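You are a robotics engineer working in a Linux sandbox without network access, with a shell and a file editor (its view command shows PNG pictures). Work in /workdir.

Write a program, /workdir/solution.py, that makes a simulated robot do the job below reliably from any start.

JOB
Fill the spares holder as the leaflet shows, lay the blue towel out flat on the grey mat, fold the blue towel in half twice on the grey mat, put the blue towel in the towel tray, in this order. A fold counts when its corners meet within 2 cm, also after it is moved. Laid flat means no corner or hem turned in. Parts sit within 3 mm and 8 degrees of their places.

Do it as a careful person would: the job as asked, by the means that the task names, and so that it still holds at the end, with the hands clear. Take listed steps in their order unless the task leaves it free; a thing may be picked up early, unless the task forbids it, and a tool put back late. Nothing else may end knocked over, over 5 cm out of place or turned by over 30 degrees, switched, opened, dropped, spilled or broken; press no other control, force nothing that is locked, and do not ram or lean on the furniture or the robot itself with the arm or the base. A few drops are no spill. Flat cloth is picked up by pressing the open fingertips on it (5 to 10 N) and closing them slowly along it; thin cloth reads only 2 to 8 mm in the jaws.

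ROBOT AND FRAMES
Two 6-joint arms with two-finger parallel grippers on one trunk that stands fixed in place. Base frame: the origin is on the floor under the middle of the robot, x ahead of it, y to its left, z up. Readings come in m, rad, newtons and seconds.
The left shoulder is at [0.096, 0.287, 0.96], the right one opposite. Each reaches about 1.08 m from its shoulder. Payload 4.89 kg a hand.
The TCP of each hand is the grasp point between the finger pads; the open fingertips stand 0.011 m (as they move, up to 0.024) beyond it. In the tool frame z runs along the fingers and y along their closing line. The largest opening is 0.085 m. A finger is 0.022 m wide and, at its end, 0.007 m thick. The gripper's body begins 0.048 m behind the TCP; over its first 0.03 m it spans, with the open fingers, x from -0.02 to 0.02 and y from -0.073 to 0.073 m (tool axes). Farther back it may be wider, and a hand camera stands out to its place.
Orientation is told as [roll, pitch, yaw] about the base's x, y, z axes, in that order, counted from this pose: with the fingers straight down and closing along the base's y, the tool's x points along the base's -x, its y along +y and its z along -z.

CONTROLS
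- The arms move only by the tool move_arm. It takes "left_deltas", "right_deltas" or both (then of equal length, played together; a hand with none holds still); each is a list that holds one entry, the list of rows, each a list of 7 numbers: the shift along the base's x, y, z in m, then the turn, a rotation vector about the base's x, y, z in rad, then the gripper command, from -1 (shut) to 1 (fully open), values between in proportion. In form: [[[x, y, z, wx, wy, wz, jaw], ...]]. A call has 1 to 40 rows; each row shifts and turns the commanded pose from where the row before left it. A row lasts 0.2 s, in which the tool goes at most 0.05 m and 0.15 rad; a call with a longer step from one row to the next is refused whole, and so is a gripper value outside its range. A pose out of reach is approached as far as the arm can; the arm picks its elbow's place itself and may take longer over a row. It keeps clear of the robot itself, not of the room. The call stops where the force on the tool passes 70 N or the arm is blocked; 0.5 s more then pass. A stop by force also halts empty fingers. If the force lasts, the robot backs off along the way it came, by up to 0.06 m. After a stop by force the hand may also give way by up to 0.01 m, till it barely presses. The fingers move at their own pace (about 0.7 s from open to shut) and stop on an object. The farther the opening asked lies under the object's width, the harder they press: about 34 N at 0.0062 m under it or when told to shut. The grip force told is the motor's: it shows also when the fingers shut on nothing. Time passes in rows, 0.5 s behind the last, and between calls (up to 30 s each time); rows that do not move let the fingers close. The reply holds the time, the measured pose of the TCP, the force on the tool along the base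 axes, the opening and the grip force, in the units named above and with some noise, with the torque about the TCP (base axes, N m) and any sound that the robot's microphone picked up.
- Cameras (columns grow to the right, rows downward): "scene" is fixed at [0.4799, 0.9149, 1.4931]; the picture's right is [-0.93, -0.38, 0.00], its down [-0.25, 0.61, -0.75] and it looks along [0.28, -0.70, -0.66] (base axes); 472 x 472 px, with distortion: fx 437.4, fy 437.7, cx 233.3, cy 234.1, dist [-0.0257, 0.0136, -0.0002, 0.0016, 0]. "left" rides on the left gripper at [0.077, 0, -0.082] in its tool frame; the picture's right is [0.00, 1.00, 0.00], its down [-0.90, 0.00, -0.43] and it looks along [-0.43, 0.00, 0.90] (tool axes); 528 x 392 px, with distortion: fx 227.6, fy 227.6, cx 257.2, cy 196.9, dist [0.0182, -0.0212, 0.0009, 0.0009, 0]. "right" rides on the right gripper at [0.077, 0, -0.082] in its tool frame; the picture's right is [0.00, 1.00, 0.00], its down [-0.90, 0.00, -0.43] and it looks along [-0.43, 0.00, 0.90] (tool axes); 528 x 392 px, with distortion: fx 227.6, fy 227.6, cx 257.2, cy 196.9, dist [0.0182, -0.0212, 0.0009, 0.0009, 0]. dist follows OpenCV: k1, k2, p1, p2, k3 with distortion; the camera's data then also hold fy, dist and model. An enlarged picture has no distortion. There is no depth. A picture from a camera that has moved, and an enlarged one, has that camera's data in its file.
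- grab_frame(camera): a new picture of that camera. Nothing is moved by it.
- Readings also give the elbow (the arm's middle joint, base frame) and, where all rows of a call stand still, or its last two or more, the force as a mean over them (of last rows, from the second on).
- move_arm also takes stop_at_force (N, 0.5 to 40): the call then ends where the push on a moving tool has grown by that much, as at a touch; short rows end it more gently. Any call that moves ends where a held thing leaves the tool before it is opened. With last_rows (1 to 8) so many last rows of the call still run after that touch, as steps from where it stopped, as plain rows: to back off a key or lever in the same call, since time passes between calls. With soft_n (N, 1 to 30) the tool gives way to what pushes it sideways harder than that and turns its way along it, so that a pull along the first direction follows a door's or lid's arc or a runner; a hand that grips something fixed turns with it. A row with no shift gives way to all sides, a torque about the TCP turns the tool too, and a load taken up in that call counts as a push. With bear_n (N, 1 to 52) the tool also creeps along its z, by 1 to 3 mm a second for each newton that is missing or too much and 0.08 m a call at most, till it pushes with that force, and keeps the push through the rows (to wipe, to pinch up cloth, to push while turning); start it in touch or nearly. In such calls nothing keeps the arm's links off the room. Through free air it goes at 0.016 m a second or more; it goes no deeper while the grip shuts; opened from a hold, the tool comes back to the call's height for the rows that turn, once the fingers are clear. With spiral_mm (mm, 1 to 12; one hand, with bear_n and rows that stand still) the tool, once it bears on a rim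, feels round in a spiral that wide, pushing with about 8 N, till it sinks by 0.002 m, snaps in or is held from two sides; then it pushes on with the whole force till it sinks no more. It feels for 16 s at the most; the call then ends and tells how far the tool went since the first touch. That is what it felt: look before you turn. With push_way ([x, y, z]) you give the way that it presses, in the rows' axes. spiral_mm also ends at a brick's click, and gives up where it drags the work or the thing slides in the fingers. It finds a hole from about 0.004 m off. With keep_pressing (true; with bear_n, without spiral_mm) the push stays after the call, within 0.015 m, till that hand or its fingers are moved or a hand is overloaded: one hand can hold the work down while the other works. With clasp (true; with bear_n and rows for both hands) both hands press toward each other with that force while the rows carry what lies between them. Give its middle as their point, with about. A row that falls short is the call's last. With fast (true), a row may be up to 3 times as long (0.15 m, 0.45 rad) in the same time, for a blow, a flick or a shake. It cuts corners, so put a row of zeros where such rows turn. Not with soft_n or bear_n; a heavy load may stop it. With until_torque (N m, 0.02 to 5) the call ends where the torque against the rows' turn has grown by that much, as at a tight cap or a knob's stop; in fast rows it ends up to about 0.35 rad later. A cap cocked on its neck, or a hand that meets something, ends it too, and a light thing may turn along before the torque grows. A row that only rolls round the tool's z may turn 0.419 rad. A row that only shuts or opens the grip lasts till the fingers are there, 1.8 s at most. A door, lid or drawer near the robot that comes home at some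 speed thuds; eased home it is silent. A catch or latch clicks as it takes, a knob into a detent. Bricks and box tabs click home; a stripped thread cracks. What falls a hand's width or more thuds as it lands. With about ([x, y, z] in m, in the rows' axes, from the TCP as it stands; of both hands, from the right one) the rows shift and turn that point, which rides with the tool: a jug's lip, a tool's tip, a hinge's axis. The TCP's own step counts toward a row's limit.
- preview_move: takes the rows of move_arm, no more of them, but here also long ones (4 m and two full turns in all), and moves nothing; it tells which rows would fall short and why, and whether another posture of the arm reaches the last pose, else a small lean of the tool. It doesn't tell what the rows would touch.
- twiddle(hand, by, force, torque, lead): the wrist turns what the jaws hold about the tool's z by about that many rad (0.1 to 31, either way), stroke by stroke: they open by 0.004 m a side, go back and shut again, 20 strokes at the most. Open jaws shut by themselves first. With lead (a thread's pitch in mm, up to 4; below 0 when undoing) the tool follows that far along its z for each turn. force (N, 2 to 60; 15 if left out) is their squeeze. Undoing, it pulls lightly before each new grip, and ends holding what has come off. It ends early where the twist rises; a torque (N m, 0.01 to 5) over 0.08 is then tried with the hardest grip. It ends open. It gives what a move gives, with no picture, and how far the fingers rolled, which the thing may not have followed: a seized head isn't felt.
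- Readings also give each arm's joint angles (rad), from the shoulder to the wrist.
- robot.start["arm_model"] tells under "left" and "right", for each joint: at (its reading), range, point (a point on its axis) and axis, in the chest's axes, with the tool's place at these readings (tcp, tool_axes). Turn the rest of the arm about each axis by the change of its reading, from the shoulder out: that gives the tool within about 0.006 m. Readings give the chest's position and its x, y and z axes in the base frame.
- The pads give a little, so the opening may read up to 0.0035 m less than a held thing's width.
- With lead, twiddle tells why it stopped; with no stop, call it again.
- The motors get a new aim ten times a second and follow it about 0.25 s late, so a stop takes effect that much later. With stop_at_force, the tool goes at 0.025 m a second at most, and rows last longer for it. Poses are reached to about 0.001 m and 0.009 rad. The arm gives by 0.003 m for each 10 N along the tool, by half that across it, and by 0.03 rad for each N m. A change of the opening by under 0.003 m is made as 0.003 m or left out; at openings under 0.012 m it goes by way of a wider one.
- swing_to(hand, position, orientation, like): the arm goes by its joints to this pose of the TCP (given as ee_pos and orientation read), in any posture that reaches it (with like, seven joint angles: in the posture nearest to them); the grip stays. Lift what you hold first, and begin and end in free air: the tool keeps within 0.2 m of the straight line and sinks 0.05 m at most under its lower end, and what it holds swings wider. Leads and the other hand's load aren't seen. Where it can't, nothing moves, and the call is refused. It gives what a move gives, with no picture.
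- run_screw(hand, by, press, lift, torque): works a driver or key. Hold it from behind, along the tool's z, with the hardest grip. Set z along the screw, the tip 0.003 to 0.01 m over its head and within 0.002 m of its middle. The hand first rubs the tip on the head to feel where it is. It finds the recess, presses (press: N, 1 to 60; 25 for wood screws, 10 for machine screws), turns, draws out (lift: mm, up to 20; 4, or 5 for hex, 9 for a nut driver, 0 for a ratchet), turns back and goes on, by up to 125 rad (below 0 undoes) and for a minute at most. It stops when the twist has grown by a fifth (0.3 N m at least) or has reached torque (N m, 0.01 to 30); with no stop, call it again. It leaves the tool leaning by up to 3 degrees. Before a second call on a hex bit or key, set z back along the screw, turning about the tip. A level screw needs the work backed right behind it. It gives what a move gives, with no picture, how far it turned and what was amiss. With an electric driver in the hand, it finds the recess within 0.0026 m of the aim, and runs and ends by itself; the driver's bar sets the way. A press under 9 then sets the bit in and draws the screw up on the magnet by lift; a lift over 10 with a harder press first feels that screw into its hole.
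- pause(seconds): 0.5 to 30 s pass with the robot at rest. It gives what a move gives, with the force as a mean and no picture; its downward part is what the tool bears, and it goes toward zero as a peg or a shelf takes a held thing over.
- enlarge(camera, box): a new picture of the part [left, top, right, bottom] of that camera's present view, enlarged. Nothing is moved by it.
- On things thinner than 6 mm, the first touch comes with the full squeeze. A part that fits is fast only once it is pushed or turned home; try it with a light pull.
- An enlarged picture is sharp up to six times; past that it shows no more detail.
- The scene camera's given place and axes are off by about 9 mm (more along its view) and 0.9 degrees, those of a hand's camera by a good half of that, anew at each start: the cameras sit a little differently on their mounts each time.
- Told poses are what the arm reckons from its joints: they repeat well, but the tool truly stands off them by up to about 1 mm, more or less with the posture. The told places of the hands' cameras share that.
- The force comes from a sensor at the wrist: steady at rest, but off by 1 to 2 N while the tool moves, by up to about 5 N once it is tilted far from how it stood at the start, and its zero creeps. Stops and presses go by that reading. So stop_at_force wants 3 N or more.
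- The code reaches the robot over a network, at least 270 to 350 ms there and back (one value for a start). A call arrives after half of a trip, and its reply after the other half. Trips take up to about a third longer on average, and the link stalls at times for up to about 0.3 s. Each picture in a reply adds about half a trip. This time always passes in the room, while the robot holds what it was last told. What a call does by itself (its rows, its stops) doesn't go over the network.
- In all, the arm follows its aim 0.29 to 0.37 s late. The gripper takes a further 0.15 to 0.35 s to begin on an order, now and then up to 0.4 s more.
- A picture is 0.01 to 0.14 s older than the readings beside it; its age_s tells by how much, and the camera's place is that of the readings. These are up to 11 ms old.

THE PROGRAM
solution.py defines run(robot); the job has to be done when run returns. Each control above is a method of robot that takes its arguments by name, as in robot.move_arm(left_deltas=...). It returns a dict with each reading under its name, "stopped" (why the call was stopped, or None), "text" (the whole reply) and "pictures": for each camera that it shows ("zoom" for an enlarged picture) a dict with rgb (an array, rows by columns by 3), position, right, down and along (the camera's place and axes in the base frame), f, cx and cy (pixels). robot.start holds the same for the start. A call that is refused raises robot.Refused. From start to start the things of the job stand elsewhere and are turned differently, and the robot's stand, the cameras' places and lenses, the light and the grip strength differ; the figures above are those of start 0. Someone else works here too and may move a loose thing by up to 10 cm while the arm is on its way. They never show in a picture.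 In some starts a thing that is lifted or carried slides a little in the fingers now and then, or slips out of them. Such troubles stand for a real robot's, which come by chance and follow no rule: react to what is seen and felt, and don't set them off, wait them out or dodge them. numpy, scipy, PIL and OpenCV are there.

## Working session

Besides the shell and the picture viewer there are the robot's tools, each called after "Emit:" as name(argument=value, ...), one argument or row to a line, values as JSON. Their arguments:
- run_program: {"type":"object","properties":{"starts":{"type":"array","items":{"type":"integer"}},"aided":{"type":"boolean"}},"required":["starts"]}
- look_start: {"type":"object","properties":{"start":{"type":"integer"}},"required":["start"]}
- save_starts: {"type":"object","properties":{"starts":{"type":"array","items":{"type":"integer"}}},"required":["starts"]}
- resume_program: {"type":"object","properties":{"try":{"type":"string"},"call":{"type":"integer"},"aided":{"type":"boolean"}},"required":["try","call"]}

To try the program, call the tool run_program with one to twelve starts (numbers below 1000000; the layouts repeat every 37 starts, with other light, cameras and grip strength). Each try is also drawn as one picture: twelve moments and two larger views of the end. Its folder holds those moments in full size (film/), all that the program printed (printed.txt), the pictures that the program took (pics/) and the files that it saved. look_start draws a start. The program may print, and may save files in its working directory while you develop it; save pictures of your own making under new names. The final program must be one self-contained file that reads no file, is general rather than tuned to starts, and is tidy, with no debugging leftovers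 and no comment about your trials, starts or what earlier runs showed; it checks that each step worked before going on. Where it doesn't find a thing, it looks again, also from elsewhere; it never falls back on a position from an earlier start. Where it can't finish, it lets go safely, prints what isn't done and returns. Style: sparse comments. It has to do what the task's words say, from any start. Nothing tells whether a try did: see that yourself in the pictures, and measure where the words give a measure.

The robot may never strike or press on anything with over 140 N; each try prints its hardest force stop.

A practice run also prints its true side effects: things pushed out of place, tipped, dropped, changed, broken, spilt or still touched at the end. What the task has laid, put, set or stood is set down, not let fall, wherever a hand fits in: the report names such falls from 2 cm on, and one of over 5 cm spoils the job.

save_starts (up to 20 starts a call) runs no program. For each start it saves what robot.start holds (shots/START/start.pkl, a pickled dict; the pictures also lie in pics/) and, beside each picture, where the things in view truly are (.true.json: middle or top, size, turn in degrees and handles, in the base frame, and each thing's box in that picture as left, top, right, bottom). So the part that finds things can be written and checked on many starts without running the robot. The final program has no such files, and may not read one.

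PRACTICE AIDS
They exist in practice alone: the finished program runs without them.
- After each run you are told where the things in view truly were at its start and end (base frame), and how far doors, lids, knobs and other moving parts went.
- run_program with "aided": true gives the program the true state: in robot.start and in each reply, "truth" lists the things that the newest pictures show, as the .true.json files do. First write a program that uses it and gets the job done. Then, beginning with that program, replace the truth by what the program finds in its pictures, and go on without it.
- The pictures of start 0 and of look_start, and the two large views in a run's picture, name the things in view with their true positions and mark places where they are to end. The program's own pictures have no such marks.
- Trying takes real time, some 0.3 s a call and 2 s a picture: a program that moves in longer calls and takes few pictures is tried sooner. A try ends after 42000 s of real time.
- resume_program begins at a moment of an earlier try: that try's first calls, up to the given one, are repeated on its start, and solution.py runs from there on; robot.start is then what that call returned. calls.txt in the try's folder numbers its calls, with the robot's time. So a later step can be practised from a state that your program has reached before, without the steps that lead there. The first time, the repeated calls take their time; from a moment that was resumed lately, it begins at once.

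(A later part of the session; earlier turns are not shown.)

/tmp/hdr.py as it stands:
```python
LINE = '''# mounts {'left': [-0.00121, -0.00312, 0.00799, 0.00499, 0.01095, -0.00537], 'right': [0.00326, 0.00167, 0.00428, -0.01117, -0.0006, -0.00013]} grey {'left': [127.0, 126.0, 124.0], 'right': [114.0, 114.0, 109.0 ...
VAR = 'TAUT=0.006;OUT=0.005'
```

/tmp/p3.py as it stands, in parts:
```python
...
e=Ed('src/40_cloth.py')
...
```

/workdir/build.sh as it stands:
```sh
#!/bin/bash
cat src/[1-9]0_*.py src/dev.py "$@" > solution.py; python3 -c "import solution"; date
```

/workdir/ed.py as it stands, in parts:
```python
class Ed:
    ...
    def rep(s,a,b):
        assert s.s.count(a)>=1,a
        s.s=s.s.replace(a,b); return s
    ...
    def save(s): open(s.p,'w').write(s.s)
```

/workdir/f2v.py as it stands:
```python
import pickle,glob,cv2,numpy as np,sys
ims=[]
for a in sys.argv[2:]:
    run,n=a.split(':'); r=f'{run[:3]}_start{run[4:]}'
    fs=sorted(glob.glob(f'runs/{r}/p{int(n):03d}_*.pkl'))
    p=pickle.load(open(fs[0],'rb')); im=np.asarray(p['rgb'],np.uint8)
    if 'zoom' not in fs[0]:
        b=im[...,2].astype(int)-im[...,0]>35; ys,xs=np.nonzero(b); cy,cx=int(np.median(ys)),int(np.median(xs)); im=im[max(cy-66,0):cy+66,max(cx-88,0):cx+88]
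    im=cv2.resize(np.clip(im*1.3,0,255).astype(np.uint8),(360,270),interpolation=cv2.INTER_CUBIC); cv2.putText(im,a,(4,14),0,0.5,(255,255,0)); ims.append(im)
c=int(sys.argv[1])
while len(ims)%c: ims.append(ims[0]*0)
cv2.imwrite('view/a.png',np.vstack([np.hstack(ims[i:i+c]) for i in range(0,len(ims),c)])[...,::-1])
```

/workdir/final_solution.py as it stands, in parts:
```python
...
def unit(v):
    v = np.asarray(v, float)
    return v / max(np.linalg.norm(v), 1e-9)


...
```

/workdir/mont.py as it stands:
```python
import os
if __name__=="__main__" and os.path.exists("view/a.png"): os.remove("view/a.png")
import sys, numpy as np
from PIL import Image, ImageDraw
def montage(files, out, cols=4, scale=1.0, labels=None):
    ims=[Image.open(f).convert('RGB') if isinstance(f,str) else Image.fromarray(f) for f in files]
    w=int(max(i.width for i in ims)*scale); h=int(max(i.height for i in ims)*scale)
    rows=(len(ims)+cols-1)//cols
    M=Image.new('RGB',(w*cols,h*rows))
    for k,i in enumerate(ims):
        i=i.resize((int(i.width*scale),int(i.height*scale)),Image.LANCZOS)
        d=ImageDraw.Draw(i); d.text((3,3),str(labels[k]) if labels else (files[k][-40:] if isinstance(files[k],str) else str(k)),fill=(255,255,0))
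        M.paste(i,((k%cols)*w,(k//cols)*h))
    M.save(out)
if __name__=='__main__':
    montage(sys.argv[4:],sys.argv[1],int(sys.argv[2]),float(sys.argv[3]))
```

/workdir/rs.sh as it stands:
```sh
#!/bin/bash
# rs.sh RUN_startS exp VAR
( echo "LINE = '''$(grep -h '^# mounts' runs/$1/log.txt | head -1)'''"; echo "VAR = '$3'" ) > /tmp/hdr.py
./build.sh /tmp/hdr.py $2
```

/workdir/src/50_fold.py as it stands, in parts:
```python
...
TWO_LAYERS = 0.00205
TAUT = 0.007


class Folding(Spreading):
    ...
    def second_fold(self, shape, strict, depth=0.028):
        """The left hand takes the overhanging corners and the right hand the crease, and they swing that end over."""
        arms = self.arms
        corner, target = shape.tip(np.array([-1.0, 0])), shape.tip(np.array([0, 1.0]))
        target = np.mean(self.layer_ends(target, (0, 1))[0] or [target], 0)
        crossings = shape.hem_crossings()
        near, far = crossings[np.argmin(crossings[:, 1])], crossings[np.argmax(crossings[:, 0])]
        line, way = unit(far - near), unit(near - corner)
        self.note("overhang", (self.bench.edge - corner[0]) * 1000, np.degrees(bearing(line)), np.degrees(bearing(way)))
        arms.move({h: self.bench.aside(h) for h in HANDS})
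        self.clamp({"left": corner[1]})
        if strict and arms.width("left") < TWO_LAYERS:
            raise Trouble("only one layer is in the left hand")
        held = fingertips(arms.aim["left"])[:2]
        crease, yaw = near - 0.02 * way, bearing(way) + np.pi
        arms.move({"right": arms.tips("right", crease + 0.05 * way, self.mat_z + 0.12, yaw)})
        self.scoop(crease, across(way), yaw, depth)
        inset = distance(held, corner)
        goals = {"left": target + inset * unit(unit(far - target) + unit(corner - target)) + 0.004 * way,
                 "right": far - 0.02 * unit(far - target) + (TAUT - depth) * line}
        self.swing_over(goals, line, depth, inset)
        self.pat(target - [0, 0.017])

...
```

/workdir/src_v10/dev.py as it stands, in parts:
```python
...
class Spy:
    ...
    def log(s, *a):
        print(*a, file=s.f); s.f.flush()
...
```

Emit:
resume_program(
  try="035_start40",
  call=248,
  aided=true,
)

```text
start 40: the program ran to its end; ended at 649 s after 29 calls; force stops 0; side effects: none; picture: runs/040_start40/film.png
truly, at the start (base frame, m): wide torch cup middle [0.662, 0.274, 0.764], turned -68.0 degrees; wide torch cup middle [0.731, 0.523, 0.764], turned 66.0 degrees; gas lens middle [0.725, 0.305, 0.762], turned 122.0 degrees; gas lens middle [0.61, 0.211, 0.762], turned -109.0 degrees; gas lens middle [0.658, 0.331, 0.762], turned 57.0 degrees; small torch cup middle [0.649, 0.453, 0.763], turned 165.0 degrees; small torch cup middle [0.769, 0.317, 0.763], turned -27.0 degrees; small torch cup middle [0.716, 0.444, 0.763], turned -19.0 degrees; torch back cap middle [0.707, 0.401, 0.761], turned -24.0 degrees; torch back cap middle [0.749, 0.372, 0.761], turned 107.0 degrees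; blue towel middle [0.718, -0.394, 0.757], its own corners [[0.696, -0.399, 0.741], [0.7, -0.478, 0.745], [0.681, -0.431, 0.778], [0.807, -0.306, 0.741]], 28% lying open; grey mat top [0.821, 0.0, 0.744], turned -90.0 degrees; towel tray top [0.971, -0.345, 0.744], turned -90.0 degrees
truly, at the end (base frame, m): wide torch cup middle [0.895, 0.374, 0.769], turned -106.0 degrees; gas lens middle [0.895, 0.246, 0.767], turned 136.0 degrees; gas lens middle [0.895, 0.287, 0.767], turned -92.0 degrees; gas lens middle [0.894, 0.33, 0.767], turned 57.0 degrees; small torch cup middle [0.848, 0.379, 0.769], turned 159.0 degrees; small torch cup middle [0.848, 0.423, 0.769], turned -18.0 degrees; small torch cup middle [0.847, 0.334, 0.769], turned -18.0 degrees; torch back cap middle [0.848, 0.246, 0.766], turned 98.0 degrees; blue towel middle [0.983, -0.36, 0.748], its own corners [[0.915, -0.295, 0.757], [0.909, -0.289, 0.745], [0.916, -0.287, 0.753], [0.913, -0.291, 0.754]], 26% lying open; grey mat top [0.821, 0.0, 0.744], turned -90.0 degrees; towel tray top [0.971, -0.345, 0.744], turned -90.0 degrees; towel tray middle [0.971, -0.345, 0.755], turned -90.0 degrees
f2 [1 1 7] [-3 -1  8] [-1 -1 10] top 25 gap 10
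[0.13928712 0.16853632]
end [7 2 8] [ 4 -2  9] [ 6 -6 12] top 17 gap 15
[0.14085457 0.165965  ] 0.25520766773162934 [ 0.01775404 -0.0176599 ]
```

```bash
cd /workdir; ./rs.sh 035_start40 exp/e33.py "TAUT=0.006;OUT=0.005"
```

```text
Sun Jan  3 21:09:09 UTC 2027
```

Emit:
resume_program(
  try="035_start40",
  call=248,
  aided=true,
)

```text
start 40: the program ran to its end; ended at 650 s after 29 calls; force stops 0; side effects: none; picture: runs/041_start40/film.png
truly, at the start (base frame, m): wide torch cup middle [0.662, 0.274, 0.764], turned -68.0 degrees; wide torch cup middle [0.731, 0.523, 0.764], turned 66.0 degrees; gas lens middle [0.725, 0.305, 0.762], turned 122.0 degrees; gas lens middle [0.61, 0.211, 0.762], turned -109.0 degrees; gas lens middle [0.658, 0.331, 0.762], turned 57.0 degrees; small torch cup middle [0.649, 0.453, 0.763], turned 165.0 degrees; small torch cup middle [0.769, 0.317, 0.763], turned -27.0 degrees; small torch cup middle [0.716, 0.444, 0.763], turned -19.0 degrees; torch back cap middle [0.707, 0.401, 0.761], turned -24.0 degrees; torch back cap middle [0.749, 0.372, 0.761], turned 107.0 degrees; blue towel middle [0.718, -0.394, 0.757], its own corners [[0.696, -0.399, 0.741], [0.7, -0.478, 0.745], [0.681, -0.431, 0.778], [0.807, -0.306, 0.741]], 28% lying open; grey mat top [0.821, 0.0, 0.744], turned -90.0 degrees; towel tray top [0.971, -0.345, 0.744], turned -90.0 degrees
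truly, at the end (base frame, m): wide torch cup middle [0.895, 0.374, 0.769], turned -106.0 degrees; gas lens middle [0.895, 0.246, 0.767], turned 136.0 degrees; gas lens middle [0.895, 0.287, 0.767], turned -92.0 degrees; gas lens middle [0.894, 0.33, 0.767], turned 57.0 degrees; blue towel middle [0.976, -0.358, 0.748], its own corners [[0.907, -0.291, 0.756], [0.902, -0.288, 0.746], [0.908, -0.286, 0.752], [0.905, -0.288, 0.753]], 26% lying open; grey mat top [0.821, 0.0, 0.744], turned -90.0 degrees; towel tray top [0.971, -0.345, 0.744], turned -90.0 degrees; towel tray middle [0.971, -0.345, 0.755], turned -90.0 degrees
f2 [1 1 7] [-4  0  8] [-1  1 11] top 20 gap 11
[0.13857547 0.16647459]
end [6 2 6] [3 0 7] [ 5 -3 10] top 18 gap 12
[0.13929738 0.1687346 ] 0.2549172233517281 [ 0.00999243 -0.01493961]
```

```bash
cd /workdir; ls runs/040_start40/*.pkl | xargs -n1 basename | tr '\n' ' '; python3 f2v.py 3 040_40:15 040_40:17 040_40:29 041_40:15 041_40:17 041_40:29
```

```text
p002_left_zoom.pkl p006_left_zoom.pkl p008_left_zoom.pkl p013_right_right.pkl p015_right_right.pkl p017_right_zoom.pkl p019_right_zoom.pkl p029_right_right.pkl 
```

View /workdir/view/a.png

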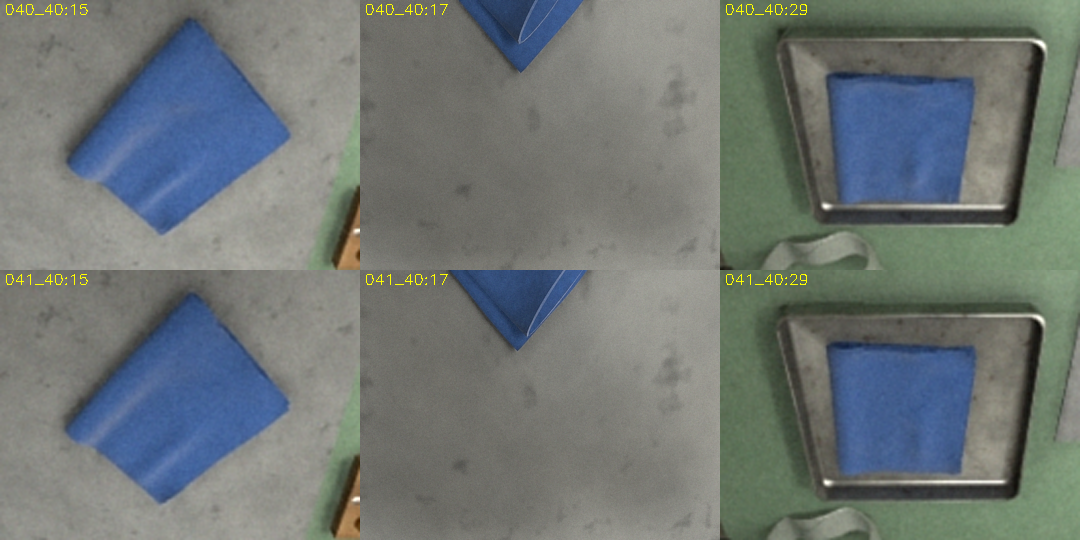

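```bash
cd /workdir; python3 - <<'E'
from ed import Ed
Ed('src/50_fold.py').rep('"right": far - 0.02 * unit(far - target) + (TAUT - depth) * line}','"right": far - 0.015 * unit(far - target) + (0.006 - depth) * line}').rep('\nTAUT = 0.007','').save()
E
cat t_oo.py; cat dn.py; python3 t_oo.py 032 033 034 035 | cut -c1-150 | tail -70
```

```text
import re,glob,sys,numpy as np
for run in sys.argv[1:]:
  for d in sorted(glob.glob(f'runs/{run}_start*'),key=lambda s:int(s.split('start')[1])):
    L=open(d+'/log.txt').read().split('\n'); o=[]
    get=lambda j:np.array(eval(re.search(r'towel (\[\[.*\]\])',L[j]).group(1)))*1000
    for i,l in enumerate(L):
        if not l.startswith('# apart'): continue
        j=max(j for j in range(i) if L[j].startswith('# survey')); c=get(j-1); w=L[j].split()
        k=next((k for k in range(i,len(L)) if L[k].startswith(('# survey','# trouble'))),len(L)-1)
        sp=[L[m].split()[3] for m in range(i,k) if L[m].startswith('# span')]
        s0=L[max(m for m in range(j) if L[m].startswith('# span'))].split()[3]
        o.append(f"@{w[2]} r{np.argmin(c[:,1])}l{np.argmax(c[:,1])} s{float(s0)*1000:.0f} {w[4][1:4]} a{float(l.split()[3])*1000:.0f} s{float(sp[0])*1000 if sp else 0:.0f} >{L[k].split()[4][:4] if 'survey' in L[k] else 'X'}")
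    print(d[5:].replace('start',''),' | '.join(o))
"""dn.py cols scale run_start:n,n,... -> montage of survey dumps by call number"""
import sys,os,cv2,numpy as np
from mont import montage
out=[]
import glob
if os.path.exists('view/a.png'): os.remove('view/a.png')
for a in sys.argv[3:]:
    run,ns=a.split(':')
    for n in ns.split(','):
        im=cv2.imread(max(f for f in glob.glob(f'runs/{run[:3]}_start{run[4:]}/d_*.png') if int(f[-7:-4])<=int(n)))[...,::-1]
        out.append((np.clip((im.astype(float)-30)*1.8,0,255).astype(np.uint8)[90:,50:470],run+' '+n))
if os.path.exists('view/a.png'): os.remove('view/a.png')
montage([s[0] for s in out],'view/a.png',int(sys.argv[1]),float(sys.argv[2]),[s[1] for s in out])
032_8 @174 r3l1 s350 .53 a198 s209 >0.99 | @285 r1l3 s328 .62 a228 s232 >0.96 | @413 r0l2 s312 .53 a201 s204 >0.92
032_9 @188 r1l3 s327 .49 a225 s235 >0.96 | @339 r0l2 s328 .61 a165 s176 >0.74
032_10 @169 r3l1 s307 .59 a192 s210 >0.98 | @355 r3l1 s347 .54 a233 s234 >0.98 | @474 r1l3 s331 .52 a184 s185 >0.41 | @550 r1l3 s304 .42 a190 s188 >0.
032_11 @205 r3l1 s340 .56 a204 s200 >0.98 | @341 r0l2 s335 .52 a231 s235 >0.49 | @399 r0l2 s329 .48 a225 s227 >0.47 | @443 r0l2 s311 .31 a199 s219 >0.
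032_12 @244 r2l0 s302 .49 a194 s211 >0.86 | @380 r3l1 s343 .55 a199 s208 >0.99
032_13 @181 r3l1 s346 .61 a200 s204 >0.99 | @404 r3l1 s320 .50 a175 s188 >0.70 | @454 r0l2 s308 .47 a147 s183 >0.89 | @621 r2l0 s327 .48 a166 s184 >0.
032_14 @182 r3l1 s336 .55 a198 s194 >0.98 | @341 r3l1 s320 .68 a193 s186 >0.89
032_15 @172 r3l1 s340 .55 a192 s188 >0.98 | @308 r0l2 s354 .58 a243 s249 >0.58 | @356 r0l2 s349 .44 a230 s234 >0.57 | @406 r0l2 s325 .46 a232 s228 >0.
032_19 @171 r3l1 s338 .54 a189 s204 >0.99 | @344 r3l1 s337 .59 a159 s186 >0.66 | @407 r0l2 s317 .43 a145 s0 >X | @479 r2l0 s311 .55 a144 s0 >X | @529 
032_22 @169 r3l1 s332 .56 a187 s204 >0.98 | @315 r1l3 s330 .63 a240 s257 >0.91 | @487 r1l3 s281 .49 a194 s190 >0.48 | @550 r3l0 s333 .39 a171 s292 >0.
032_23 @170 r3l1 s342 .53 a200 s195 >0.95 | @275 r1l3 s320 .58 a170 s196 >0.91 | @420 r2l0 s337 .40 a199 s224 >0.88
032_24 @187 r1l3 s359 .65 a181 s194 >0.91 | @243 r2l0 s337 .49 a204 s0 >X | @321 r3l1 s352 .63 a191 s199 >0.95 | @492 r3l1 s346 .62 a174 s177 >0.81 | 
033_2 @170 r3l1 s323 .56 a197 s216 >0.98
033_3 @169 r3l1 s345 .63 a198 s215 >1.00
033_6 @185 r3l1 s318 .61 a204 s215 >0.96
033_7 @171 r3l1 s342 .53 a191 s187 >0.97
033_8 @170 r3l1 s345 .50 a195 s214 >0.97
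033_10 @169 r3l1 s329 .55 a200 s198 >0.99
033_11 @169 r3l1 s308 .57 a193 s213 >0.97
033_20 @169 r3l1 s320 .53 a178 s196 >0.98
033_21 @183 r3l1 s345 .52 a189 s193 >0.98
033_22 @173 r3l1 s360 .54 a186 s196 >0.98
033_23 @170 r3l1 s341 .59 a205 s200 >0.98
033_24 @189 r1l3 s367 .63 a181 s192 >0.97
034_27 @172 r3l1 s355 .54 a188 s202 >0.98
034_29 @169 r3l1 s320 .54 a185 s196 >0.98
034_30 @172 r3l1 s342 .56 a192 s187 >0.92
034_32 @204 r3l1 s358 .60 a181 s194 >0.93 | @390 r1l3 s315 .54 a185 s192 >0.99
034_33 @193 r3l1 s358 .65 a199 s203 >0.99
034_34 @172 r3l1 s347 .54 a200 s208 >0.99
034_35 @206 r3l1 s342 .53 a192 s208 >0.98
034_36 @171 r3l1 s360 .60 a191 s209 >0.99 | @323 r3l1 s361 .60 a240 s236 >0.94
034_37 @171 r3l1 s343 .56 a194 s204 >0.99
034_38 @170 r3l1 s340 .57 a196 s190 >0.96
034_41 @186 r3l1 s328 .47 a212 s229 >0.82
034_42 @173 r3l1 s348 .52 a192 s195 >0.98
035_39 @171 r3l1 s342 .56 a198 s218 >0.99 | @298 r2l0 s302 .52 a152 s0 >X | @377 r2l0 s288 .46 a150 s0 >X | @449 r0l2 s338 .48 a173 s186 >0.43 | @529 
035_40 @172 r3l1 s344 .62 a196 s200 >0.99
035_43 @170 r3l1 s324 .57 a190 s211 >0.98 | @424 r3l1 s308 .50 a180 s183 >0.75 | @540 r2l0 s333 .53 a160 s0 >X | @613 r0l2 s334 .49 a191 s187 >0.58 | 
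035_44 @254 r3l1 s344 .53 a192 s0 >X | @305 r3l1 s355 .58 a182 s204 >0.79 | @384 r2l0 s286 .56 a159 s177 >0.45 | @485 r0l2 s311 .48 a148 s0 >X | @537 
035_45 @172 r3l1 s334 .63 a195 s192 >0.98
035_46 @167 r3l1 s312 .54 a185 s196 >0.98
035_47 @170 r3l1 s317 .58 a198 s194 >0.92
035_48 @170 r3l1 s307 .56 a190 s204 >0.97
035_49 @174 r2l0 s292 .39 a156 s186 >0.36 | @221 r0l2 s330 .51 a179 s187 >0.70 | @266 r2l0 s328 .47 a185 s194 >0.35 | @317 r2l0 s344 .53 a194 s206 >0.
035_50 @171 r3l1 s340 .65 a209 s224 >0.99 | @331 r0l2 s322 .50 a190 s196 >0.94
035_51 @231 r3l1 s341 .53 a189 s203 >0.98
035_52 @171 r3l1 s342 .57 a194 s206 >0.97
```

```bash
cd /workdir; cat > t_o2.py <<'E'
import re,glob,sys,numpy as np,cv2
from mont import montage
ev=[]
for run in ('032','033','034','035'):
  for d in sorted(glob.glob(f'runs/{run}_start*'),key=lambda s:int(s.split('start')[1])):
    L=open(d+'/log.txt').read().split('\n'); nth=0
    get=lambda j:np.array(eval(re.search(r'towel (\[\[.*\]\])',L[j]).group(1)))*1000
    for i,l in enumerate(L):
        if not l.startswith('# apart'): continue
        nth+=1
        j=max(j for j in range(i) if L[j].startswith('# survey')); c=get(j-1); w=L[j].split()
        k=next((k for k in range(i,len(L)) if L[k].startswith(('# survey','# trouble'))),len(L)-1)
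        if 'survey' not in L[k]: continue
        r,lf=np.argmin(c[:,1]),np.argmax(c[:,1])
        if (r+lf)%2: continue
        pk=sorted(set(range(4))-{r,lf},key=lambda q:c[q,1]); e=get(k-1)
        g=re.search(r'\| l (\[.*?\]) F .* w ([\d.]+)',L[i-2]); P=np.array(eval(g[1]))*1000
        m=max(m for m in range(i,k) if re.search(r'\| l .* w 0.00',L[m])); E=np.array(eval(re.search(r'\| l (\[.*?\])',L[m])[1]))*1000
        ev.append(dict(d=d,n=int(w[2]),m=int(L[k].split()[2]),r=r,share=float(L[k].split()[4]),tri=float(w[4]),nth=nth,
          txt=f"w {float(g[2])*1000:.1f} near{pk[0]} {np.round(c[pk[0]]-[*P[:2],744]).astype(int)} far{pk[1]} {np.round(c[pk[1]]-[*P[:2],744]).astype(int)} after {[int(np.linalg.norm((e[q]-E)[:2])) for q in pk]} apart {float(l.split()[3])*1000:.0f}"))
if __name__=='__main__':
  out=[]
  for x in sorted(ev,key=lambda x:x['share']):
    if x['r']%2==0 or x['share']<0.9:
        print(x['d'][5:].replace('start',''),x['n'],'#',x['nth'],'r',x['r'],f"{x['tri']:.2f} >{x['share']:.2f}",x['txt'])
E
python3 t_o2.py
```

```text
035_44 537 # 5 r 2 0.39 >0.26 w 3.8 near3 [-67   6   3] far1 [-43  76   1] after [39, 73] apart 155
035_43 811 # 8 r 0 0.43 >0.31 w 3.2 near1 [-17 -58   1] far3 [-85  15   4] after [55, 25] apart 194
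035_49 266 # 3 r 2 0.48 >0.35 w 3.1 near1 [-98   0   9] far3 [43 60  1] after [34, 107] apart 185
035_49 174 # 1 r 2 0.40 >0.36 w 2.8 near3 [-38  -6   1] far1 [-30   4  18] after [94, 23] apart 156
032_19 675 # 7 r 0 0.50 >0.38 w 3.2 near1 [ -8 -51   5] far3 [-86   1   1] after [61, 44] apart 208
035_39 669 # 6 r 0 0.59 >0.38 w 2.9 near1 [  3 -39   1] far3 [-63   1   5] after [83, 56] apart 218
035_43 762 # 7 r 0 0.44 >0.40 w 2.8 near1 [-76  27   1] far3 [-35  53  16] after [69, 58] apart 183
032_10 474 # 3 r 1 0.52 >0.41 w 2.7 near0 [-52 -52   1] far2 [-80  32  24] after [42, 54] apart 184
035_43 718 # 6 r 2 0.48 >0.43 w 3.5 near3 [-34 -48   9] far1 [-74   6  15] after [59, 35] apart 206
035_39 449 # 4 r 0 0.48 >0.43 w 4.0 near1 [-81  -5   1] far3 [-29  61   2] after [32, 53] apart 173
035_44 384 # 3 r 2 0.56 >0.45 w 3.2 near3 [-79  -1  29] far1 [-19  35   1] after [32, 32] apart 159
032_19 739 # 8 r 0 0.41 >0.47 w 2.8 near1 [ -2 -39  14] far3 [-64  14   9] after [32, 23] apart 201
032_11 399 # 3 r 0 0.48 >0.48 w 2.7 near1 [ -8 -57   1] far3 [-86  16   2] after [51, 56] apart 225
032_22 487 # 3 r 1 0.49 >0.48 w 2.0 near0 [  78 -163    1] far2 [-84  -6   1] after [226, 172] apart 194
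032_10 550 # 4 r 1 0.43 >0.48 w 2.0 near0 [  -4 -126    1] far2 [-92 -28  18] after [190, 134] apart 190
032_11 341 # 2 r 0 0.53 >0.50 w 4.7 near1 [-32 -22   1] far3 [-68 -11   1] after [20, 29] apart 231
032_15 356 # 3 r 0 0.44 >0.57 w 3.7 near1 [-26 -32   1] far3 [-67  15   5] after [48, 22] apart 230
035_43 613 # 4 r 0 0.50 >0.58 w 2.8 near1 [-31 -40   2] far3 [-103   38   10] after [241, 68] apart 191
032_15 308 # 2 r 0 0.58 >0.59 w 4.0 near3 [-63  -4   4] far1 [-20   1   1] after [59, 14] apart 243
035_43 663 # 5 r 0 0.54 >0.61 w 2.4 near1 [-71  -3   1] far3 [71 99  4] after [37, 227] apart 164
035_44 873 # 9 r 1 0.56 >0.62 w 2.1 near0 [-53 -63   5] far2 [-79  22   1] after [244, 83] apart 191
032_11 443 # 4 r 0 0.31 >0.65 w 2.0 near1 [-28 -85   1] far3 [-53  -6   1] after [275, 71] apart 199
032_19 344 # 2 r 3 0.60 >0.67 w 2.1 near2 [-81  13   1] far0 [-57  70   2] after [28, 279] apart 159
032_22 625 # 5 r 1 0.50 >0.67 w 2.0 near2 [-58   0   3] far0 [-63   4   1] after [50, 185] apart 185
032_19 529 # 5 r 2 0.46 >0.67 w 2.1 near3 [-87 -20  25] far1 [-93  54   1] after [251, 69] apart 157
035_49 221 # 2 r 0 0.52 >0.70 w 2.5 near1 [-100  -31    8] far3 [-100   37   24] after [272, 46] apart 179
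032_13 621 # 4 r 2 0.48 >0.70 w 2.0 near3 [-101  -58    3] far1 [-87  37   8] after [287, 42] apart 166
032_13 404 # 2 r 3 0.51 >0.71 w 2.4 near2 [-55 -29   5] far0 [-86  30   6] after [39, 266] apart 175
035_44 590 # 6 r 0 0.42 >0.72 w 2.1 near1 [-80   1  17] far3 [-40  38  12] after [266, 50] apart 159
035_43 877 # 9 r 2 0.40 >0.74 w 2.1 near3 [-80  15   2] far1 [-85  24   2] after [282, 42] apart 183
032_9 339 # 2 r 0 0.61 >0.75 w 2.5 near1 [-82  -2   1] far3 [-20  57   1] after [59, 279] apart 165
035_43 424 # 2 r 3 0.50 >0.75 w 2.4 near2 [-70  -7   1] far0 [-60  22  16] after [247, 50] apart 180
032_19 610 # 6 r 0 0.58 >0.77 w 2.4 near1 [-92 -14  26] far3 [10 72  1] after [35, 279] apart 162
032_11 495 # 5 r 2 0.54 >0.79 w 2.5 near3 [-75  -2  23] far1 [-49  87  15] after [32, 311] apart 182
035_44 305 # 2 r 3 0.58 >0.80 w 2.4 near2 [-84  -9  19] far0 [-17  66   1] after [15, 314] apart 182
032_24 492 # 4 r 3 0.62 >0.81 w 2.1 near2 [-78  -4  14] far0 [16 32 13] after [24, 291] apart 174
034_41 186 # 1 r 3 0.47 >0.82 w 2.3 near2 [  6 -97   1] far0 [-70  -5   1] after [339, 44] apart 212
035_39 529 # 5 r 0 0.55 >0.83 w 2.1 near1 [-66  10   1] far3 [17 58  1] after [46, 298] apart 168
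032_11 565 # 6 r 0 0.50 >0.83 w 2.0 near1 [ 12 -43   1] far3 [-60  -1   1] after [328, 31] apart 229
032_15 406 # 4 r 0 0.46 >0.83 w 2.8 near1 [-22 -66   1] far3 [-84  30   9] after [305, 22] apart 232
032_10 625 # 5 r 2 0.53 >0.84 w 2.0 near3 [-10 -42   1] far1 [-74  -6  16] after [307, 37] apart 185
032_19 785 # 9 r 0 0.54 >0.84 w 2.4 near1 [-65   6  13] far3 [29 40  1] after [18, 315] apart 165
032_12 244 # 1 r 2 0.49 >0.87 w 2.0 near1 [-59  -8   1] far3 [52 19  1] after [21, 348] apart 194
032_23 420 # 3 r 2 0.40 >0.89 w 2.0 near3 [-78  -5  10] far1 [-87  23  17] after [306, 48] apart 199
032_14 341 # 2 r 3 0.68 >0.89 w 2.4 near2 [-71  -1   3] far0 [40 43  2] after [12, 309] apart 193
032_13 454 # 3 r 0 0.47 >0.89 w 3.7 near1 [-78  -2   6] far3 [-36  49   4] after [11, 300] apart 147
035_49 317 # 4 r 2 0.53 >0.90 w 2.5 near3 [-60  -7   1] far1 [74 94 12] after [39, 328] apart 194
032_8 413 # 3 r 0 0.54 >0.92 w 2.3 near1 [-66  -5   8] far3 [ 8 45  1] after [27, 339] apart 201
035_50 331 # 2 r 0 0.51 >0.94 w 2.0 near1 [-62 -10   1] far3 [ 79 125  23] after [37, 339] apart 190
035_43 967 # 10 r 0 0.54 >0.94 w 2.1 near1 [-65  -9   1] far3 [16 61 12] after [29, 316] apart 174
```

```bash
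cd /workdir; python3 - <<'E'
from t_o2 import *
print(sorted(x['txt'].split()[1] for x in ev if x['share']>=0.9))
out=[]
for x in sorted(ev,key=lambda x:x['share']):
    if 0.575<x['share']<0.88 and x['n']!=308:
        im=cv2.imread(f"{x['d']}/d_{x['m']:03d}.png")[...,::-1]
        out.append((np.clip((im.astype(float)-30)*1.8,0,255).astype(np.uint8)[90:,50:470],x['d'][5:].replace('start','')+f" {x['m']} {x['share']:.2f}"))
montage([s[0] for s in out],'view/a.png',7,0.6,[s[1] for s in out])
E
```

```text
['1.9', '2.0', '2.0', '2.0', '2.0', '2.0', '2.0', '2.0', '2.0', '2.0', '2.0', '2.0', '2.0', '2.0', '2.1', '2.1', '2.1', '2.1', '2.1', '2.1', '2.1', '2.1', '2.1', '2.3', '2.3', '2.3', '2.3', '2.3', '2.3', '2.3', '2.3', '2.3', '2.3', '2.4', '2.4', '2.4', '2.4', '2.4', '2.4', '2.4', '2.4', '2.4', '2.4', '2.5', '2.5', '2.5', '2.5', '2.5', '2.7', '2.8', '2.8', '2.9', '2.9', '2.9', '3.0', '3.7', '7.7', '8.4']
```

View /workdir/view/a.png

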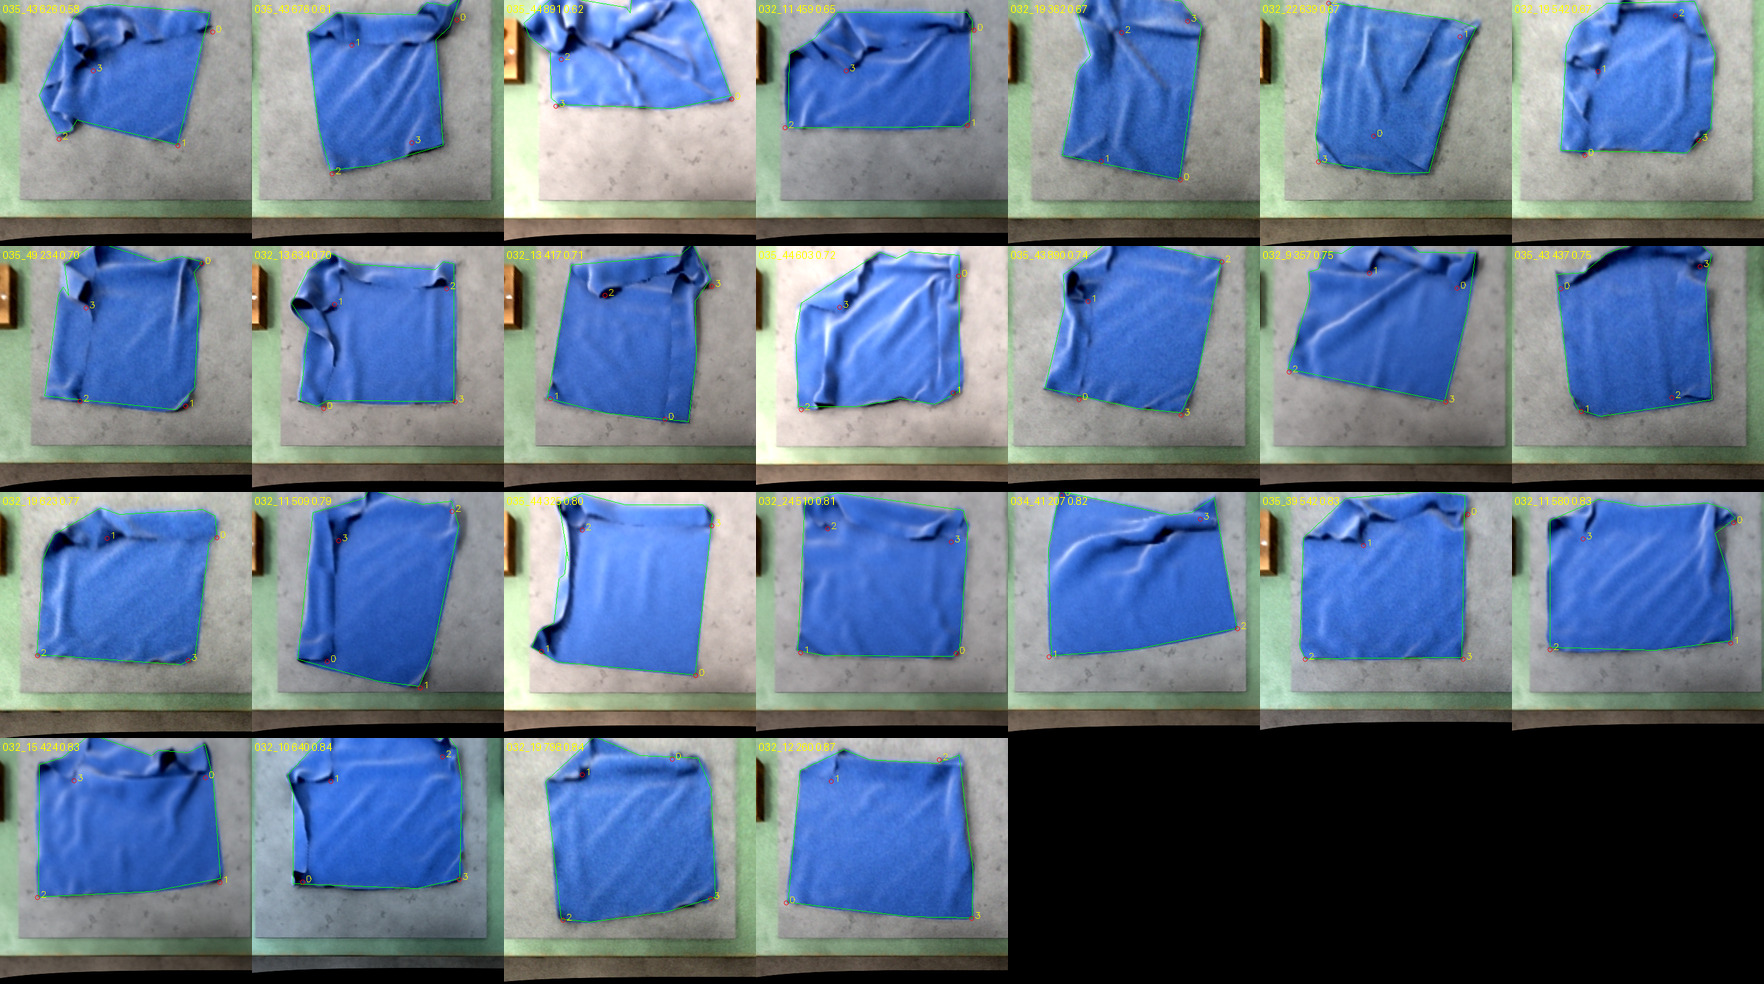

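```bash
cd /workdir; sed -n '/^18[0-9] /,/^21[0-2] /p' runs/035_start39/log.txt | cut -c1-215 | sed 's/move_arm wall [0-9]* //' | head -36; python3 dn.py 6 0.65 035_39:187,192,206,211,216,230,235,240,246,250
```

```text
180 t 427.8 | l [0.7204, 0.0601, 1.1171] F [0.0, 0.2, 0.3] w 0.0011 | r [0.7198, -0.1404, 1.117] F [0.6, 0.3, -0.2] w 0.0025 
181 t 429.4 | l [0.7201, 0.0638, 1.1172] F [-0.8, 0.1, -0.1] w 0.0011 | r [0.7192, -0.1438, 1.1171] F [0.5, 1.0, 0.0] w 0.0025 
182 t 431.0 | l [0.7202, 0.0679, 1.1169] F [-0.5, -0.7, -0.4] w 0.0011 | r [0.7194, -0.1482, 1.1167] F [0.4, 1.7, 0.1] w 0.0025 
# span 182 0.2175 1.2
183 t 438.2 | l [0.9096, 0.0683, 0.7797] F [-0.9, -0.7, -0.5] w 0.0011 | r [0.91, -0.1484, 0.7783] F [0.1, 0.7, -0.3] w 0.0025 
184 t 440.0 | l [0.9095, 0.0681, 0.7797] F [-0.7, 0.2, -0.3] w 0.0163 | r [0.91, -0.1484, 0.7786] F [0.2, 0.2, -0.2] w 0.0163 
185 t 442.6 | l [0.9294, 0.0903, 0.8404] F [-0.4, 0.3, -0.2] w 0.0163 | r [0.9309, -0.1696, 0.8391] F [0.3, 0.0, -0.5] w 0.0163 
186 t 447.4 | l [0.5796, 0.3102, 1.0386] F [-0.1, -0.1, -0.6] w 0.0163 | r [0.673, -0.1499, 1.0838] F [0.7, 0.2, -1.1] w 0.0847 
187 grab_frame wall 687 towel [[0.628, -0.188, 0.749], [0.622, 0.086, 0.746], [0.919, 0.089, 0.765], [0.911, -0.151, 0.765]] open 0.98 top 0.765
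# survey 187 share 0.992 truth 0.98 | 3/22 z21 | 1/1 z2 | 3/4 z5 | 27/40 z21 [273 318 273 313] skew 7 mid [-47   4] 
# overhang 187 [-28, -31]
188 t 450.9 | l [0.6767, 0.0615, 0.7705] F [-0.6, -0.1, -0.2] w 0.0 | r [0.6812, -0.16, 0.7723] F [1.1, 0.0, -0.1] w 0.0 
189 t 455.2 | l [0.6245, 0.0718, 0.7687] F [3.9, -0.4, 5.9] w 0.0 | r [0.6258, -0.1536, 0.769] F [5.2, -0.1, 5.7] w 0.0 {'bear_n': 5.5}
190 t 456.6 | l [0.6227, 0.0726, 0.8256] F [-0.1, 0.4, -0.8] w 0.0 | r [0.6233, -0.1529, 0.8259] F [0.4, -0.2, -0.4] w 0.0 
191 t 459.0 | l [0.5799, 0.3097, 1.0397] F [-0.2, 0.2, -0.4] w 0.0 | r [0.5947, -0.1504, 1.0859] F [0.5, 0.2, -1.6] w 0.0851 
192 grab_frame wall 716 towel [[0.571, -0.145, 0.703], [0.582, 0.127, 0.724], [0.874, 0.101, 0.762], [0.835, -0.14, 0.765]] open 0.93 top 0.765
# survey 192 share 0.947 truth 0.93 | 0/18 z18 | 13/10 z-20 | -3/3 z-41 | 26/41 z21 [275 320 275 288] skew -13 mid [-95  38] 
# overhang 192 [16, 27]
193 t 466.2 | l [0.5764, 0.1119, 0.7487] F [-5.3, -1.7, 0.5] w 0.056 | r [0.5776, -0.1331, 0.7479] F [-0.7, -3.0, -5.8] w 0.0564 
194 t 468.6 | l [0.5663, 0.1122, 0.749] F [-4.1, -1.8, 0.8] w 0.0123 | r [0.5659, -0.133, 0.7481] F [0.1, -2.4, -6.2] w 0.0131 
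195 t 471.4 | l [0.5725, 0.1122, 0.7492] F [-5.5, -2.0, 0.8] w 0.0123 | r [0.5726, -0.1327, 0.7482] F [-1.6, -2.7, -6.2] w 0.0131 {'stop_at_force': 3} STOP stopped in row 9 (left hand): the force o
196 t 478.1 | l [0.5701, 0.1109, 0.7476] F [-4.5, -1.7, 0.3] w 0.0029 | r [0.5688, -0.1332, 0.7479] F [-6.7, -3.8, -5.5] w 0.0021 
# grip 196 clamp True 0.0014 [('left', 0.0029, 1.33), ('right', 0.0021, 1.29)]
197 t 480.9 | l [0.5964, 0.1066, 0.8038] F [-1.0, -0.2, -1.0] w 0.0029 | r [0.5957, -0.1281, 0.8033] F [0.8, -0.1, -2.2] w 0.0015 
198 t 483.5 | l [0.5957, 0.0754, 1.1173] F [-0.1, 0.6, -0.5] w 0.0029 | r [0.5954, -0.1563, 1.1168] F [1.1, 0.3, -0.9] w 0.0011 
199 t 485.1 | l [0.5954, 0.0755, 1.1177] F [-0.5, 0.3, -0.1] w 0.0029 | r [0.5955, -0.156, 1.1167] F [0.8, 0.2, -0.4] w 0.0011 
200 t 486.7 | l [0.5952, 0.0776, 1.1178] F [0.0, -0.3, -0.1] w 0.0029 | r [0.5952, -0.1579, 1.117] F [0.6, 0.8, -1.3] w 0.0011 
201 t 488.3 | l [0.5954, 0.0799, 1.1176] F [0.0, -0.9, -0.9] w 0.0029 | r [0.5955, -0.16, 1.1168] F [0.7, 1.2, -1.0] w 0.0011 
# span 201 0.2408 1.1
202 t 495.7 | l [0.9259, 0.0809, 0.8085] F [-0.3, -1.1, -0.1] w 0.0029 | r [0.9271, -0.1603, 0.8068] F [-0.1, 1.7, -1.2] w 0.0011 
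203 t 497.3 | l [0.9256, 0.0806, 0.8087] F [-0.4, 0.1, 0.3] w 0.0137 | r [0.9271, -0.1606, 0.807] F [0.0, 0.8, -1.0] w 0.0144 
204 t 499.8 | l [0.9623, 0.0824, 0.8689] F [-1.2, -0.2, -0.8] w 0.0137 | r [0.9629, -0.1624, 0.8677] F [0.8, -0.2, -1.1] w 0.0144 
# turned 204
205 t 504.2 | l [0.5818, 0.3094, 1.04] F [-0.2, -0.6, -0.8] w 0.0137 | r [0.6748, -0.1503, 1.0857] F [1.2, -0.1, -1.4] w 0.0851 
206 grab_frame wall 859 towel [[0.897, -0.173, 0.747], [0.932, 0.089, 0.763], [0.647, 0.071, 0.745], [0.672, -0.2, 0.745]] open 0.89 top 0.764
# survey 206 share 0.910 truth 0.89 | -5/13 z19 | 2/1 z1 | 5/5 z1 | 4/50 z3 [275 297 276 275] skew 14 mid [-17  -1] 
```

View /workdir/view/a.png

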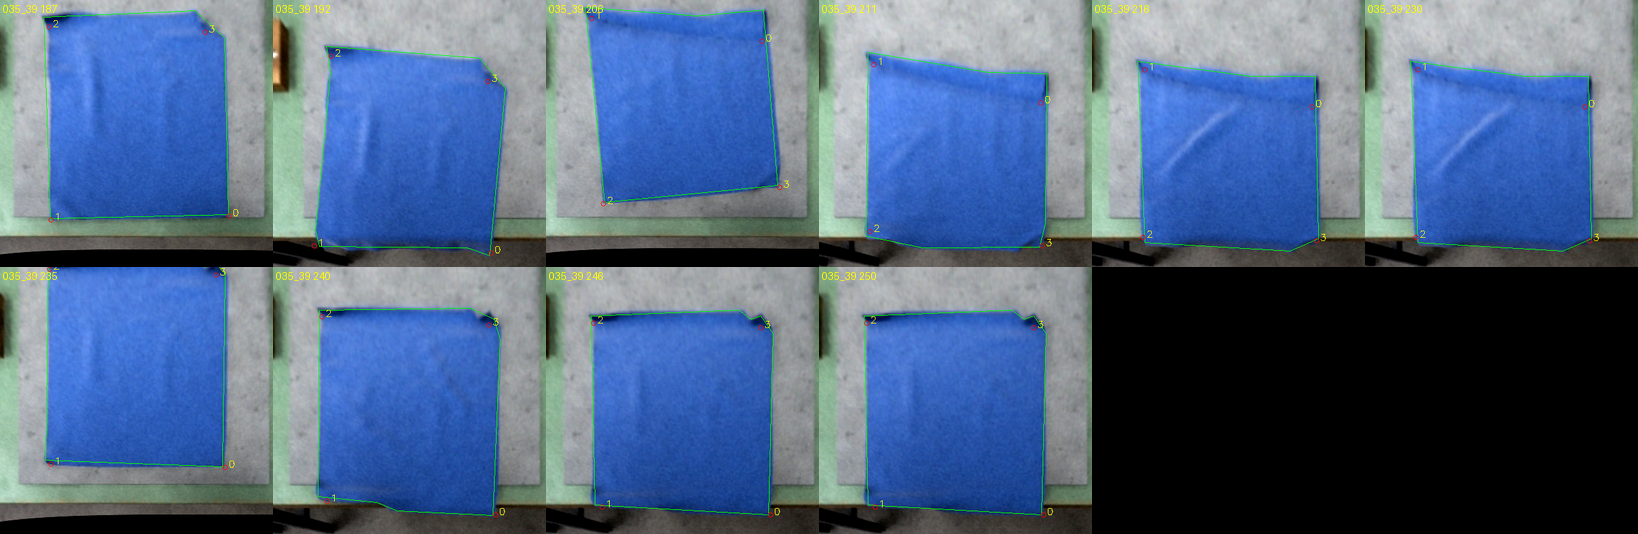

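```bash
cd /workdir; sed -n '/^235 /,/^25[0] /p' runs/035_start39/log.txt | cut -c1-190 | sed 's/move_arm wall [0-9]* //' | head -24; cat > t_ov.py <<'E'
import re,glob,sys,numpy as np
for run in sys.argv[1:]:
  for d in sorted(glob.glob(f'runs/{run}_start*'),key=lambda s:int(s.split('start')[1])):
    L=open(d+'/log.txt').read().split('\n'); o=[]
    for i,l in enumerate(L):
        m=re.match(r'# overhang \d+ (\[.*\])',l)
        if m:
            v=eval(m[1]); j=max(j for j in range(i) if L[j].startswith('# survey')); z=re.findall(r'z(-?\d+)',L[j])
            if max(v)>-12: o.append(f"{v[0]}/{z[1] if z else '?'},{v[1]}/{z[2] if z else '?'}")
            else: o.append('.')
        m=re.match(r"# grip \d+ clamp \w+ \S+ \[\('left', ([\d.]+), [\d.]+\), \('right', ([\d.]+)",l)
        if m: o.append('MISS' if min(float(m[1]),float(m[2]))<0.0003 else 'c')
        if l.startswith('# turned'):
            k=next((k for k in range(i,len(L)) if L[k].startswith('# survey')),0); o.append('>'+L[k].split()[4][:4]+'F'*('FLAT' in L[k])+' |')
    print(d[5:].replace('start',''),' '.join(o))
E
python3 t_ov.py 033 034 035
```

```text
235 t 583.8 | l [0.6244, 0.0741, 0.8256] F [-0.4, 0.3, -0.9] w 0.0 | r [0.6239, -0.1523, 0.8254] F [0.3, 0.0, -0.7] w 0.0 
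236 t 586.1 | l [0.5801, 0.3098, 1.0399] F [-0.2, 0.4, -0.3] w 0.0 | r [0.5939, -0.1498, 1.0863] F [0.5, -0.3, -1.7] w 0.0847 
237 grab_frame wall 1054 towel [[0.579, -0.174, 0.731], [0.6, 0.085, 0.741], [0.884, 0.093, 0.759], [0.871, -0.164, 0.771]] open 0.95 top 0.771
# survey 237 share 0.985 truth 0.95 | 3/14 z15 | 3/14 z-3 | 4/2 z-13 | 18/30 z27 [280 294 276 316] skew 15 mid [-79  14] 
# overhang 237 [-4, 18]
238 t 589.7 | l [0.6563, 0.0667, 0.7724] F [-0.6, 0.4, 0.3] w 0.0 | r [0.6325, -0.1514, 0.7731] F [0.2, 0.1, -0.6] w 0.0 
239 t 593.1 | l [0.627, 0.0718, 0.7686] F [3.9, -0.2, 6.1] w 0.0 | r [0.6266, -0.1525, 0.769] F [4.8, 1.3, 5.1] w 0.0 {'bear_n': 5.5}
240 t 594.5 | l [0.6249, 0.0721, 0.8259] F [-0.3, 0.1, -0.9] w 0.0 | r [0.6238, -0.1528, 0.8265] F [0.0, 0.3, -1.1] w 0.0 
241 t 596.9 | l [0.5799, 0.3104, 1.0392] F [-0.8, 0.1, -0.3] w 0.0 | r [0.5946, -0.1502, 1.086] F [0.5, 0.0, -1.7] w 0.0851 
242 grab_frame wall 1079 towel [[0.579, -0.175, 0.728], [0.591, 0.084, 0.74], [0.874, 0.097, 0.759], [0.867, -0.16, 0.771]] open 0.94 top 0.771
# survey 242 share 0.979 truth 0.94 | 1/14 z15 | 5/15 z-4 | 4/3 z-16 | 18/32 z27 [276 297 277 314] skew 4 mid [-85  15] 
# overhang 242 [5, 18]
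243 t 604.2 | l [0.5767, 0.0853, 0.7462] F [-5.4, -1.4, 0.5] w 0.056 | r [0.5802, -0.1655, 0.7503] F [-0.9, -3.3, -5.8] w 0.0564 
244 t 606.6 | l [0.5671, 0.0853, 0.7461] F [-5.0, -1.7, 1.1] w 0.0127 | r [0.5673, -0.1652, 0.7507] F [0.2, -2.9, -6.0] w 0.0131 
245 t 609.0 | l [0.5722, 0.0856, 0.746] F [-5.4, -1.9, 0.7] w 0.0127 | r [0.5738, -0.1652, 0.7504] F [-0.6, -3.2, -6.0] w 0.0131 {'stop_at_force': 3} STOP stopped in row 8
246 t 611.4 | l [0.5695, 0.0855, 0.7465] F [-4.9, -2.0, 0.8] w 0.0 | r [0.5717, -0.1643, 0.7504] F [0.6, -2.4, -3.6] w 0.0015 
# grip 246 clamp True 0.0006 [('left', 0.0, 1.37), ('right', 0.0015, 1.23)]
# trouble 246 the overhanging corners would not be picked up
247 t 612.8 | l [0.5698, 0.0856, 0.8286] F [-4.8, -1.6, 0.4] w 0.0 | r [0.571, -0.1648, 0.8319] F [-0.5, -2.9, -6.1] w 0.0015 
248 t 618.2 | l [0.8493, 0.0696, 0.8481] F [-0.1, -0.3, 0.3] w 0.0 | r [0.848, -0.1715, 0.8474] F [0.5, -0.1, -0.6] w 0.0015 
249 t 620.0 | l [0.679, 0.0703, 0.7857] F [0.1, 0.0, 0.3] w 0.0 | r [0.6802, -0.1693, 0.786] F [0.1, 0.0, -0.8] w 0.0015 
250 t 621.9 | l [0.679, 0.0702, 0.7857] F [0.2, -0.1, 0.2] w 0.0348 | r [0.6801, -0.1692, 0.7857] F [0.2, -0.1, -0.6] w 0.0348 
033_2 . 8/-3,16/-7 c >1.01F |
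033_3 . 13/0,16/-10 c >1.01F |
033_6 . 13/-4,17/-9 c >1.01F |
033_7 . 9/-1,18/-6 c >1.00F |
033_8 . 11/-1,16/-9 c >1.01F |
033_10 . 9/-4,16/-4 c >1.01F |
033_11 . 12/-4,20/-7 c >1.01F |
033_20 . 19/-15,18/-9 c >1.01F |
033_21 . 10/-2,16/-8 c >1.00F |
033_22 . 10/-3,16/-8 c >1.01F |
033_23 . 11/0,16/-10 c >1.00F |
033_24 . 19/-3,20/-9 c >1.00F |
034_27 -38/1,-7/1 24/-7,21/-7 c >1.00F |
034_29 . 12/-3,17/-6 c >1.00F |
034_30 . 9/-4,15/-7 c >1.01F |
034_32 . 22/3,19/-12 c >1.00F | . 15/10,18/1 c >1.00F |
034_33 . 24/2,18/-14 c >1.01F |
034_34 . 12/-2,16/-10 c >1.01F |
034_35 . 10/-5,19/-7 c >1.01F |
034_36 . 10/-2,12/-11 c >1.01F | . 21/-1,-1/-3 23/-4,15/-26 c >1.01F |
034_37 . 7/-5,13/-9 c >1.01F |
034_38 . 10/-5,16/-10 c >1.01F |
034_41 . 22/-16,19/-18 c >0.99 | . 10/-6,12/8 c >1.01F |
034_42 . 9/1,15/-11 c >1.01F |
035_39 . 16/-20,27/-41 c >0.91 | . 4/-3,21/-18 13/-27,16/-28 c >1.01 | . -4/-3,18/-13 5/-4,18/-16 MISS . 16/-15,5/-1 18/?,22/? c >0.93 | . 4/-3,20/-12 14/1,16/-24 c >0.91 | . 15/-24,9/5 c >1.00 | . -8/1,16/-13 11/1,16/-20 c >0.91 |
035_40 . 11/-1,16/-14 c >1.01F |
035_43 . 10/-4,18/-9 c >1.01F | . 21/-8,9/-3 MISS
035_44 . 23/?,17/? c >0.98 | . 2/-3,25/-6 8/-1,26/-9 c >0.98 | . 12/-3,22/0 c >0.99 | . -2/-3,24/-14 20/-10,25/-16 c >0.99 |
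035_45 . 21/6,17/-13 c >1.01F |
035_46 . 19/-10,18/-11 c >1.01F |
035_47 . 12/-4,20/-10 c >1.01F |
035_48 . 13/-3,22/-11 c >1.01 | . 8/-3,20/-13 c >1.01F | . 23/0,19/-13 c >1.01F |
035_49 . 17/-16,18/-2 c >1.00F |
035_50 . 7/-4,12/-11 18/-15,16/-12 c >1.02F | . 24/-10,21/-9 c >1.02F |
035_51 . 11/4,17/-8 c >1.01F |
035_52 . 9/-2,16/-12 c >1.01F |
```

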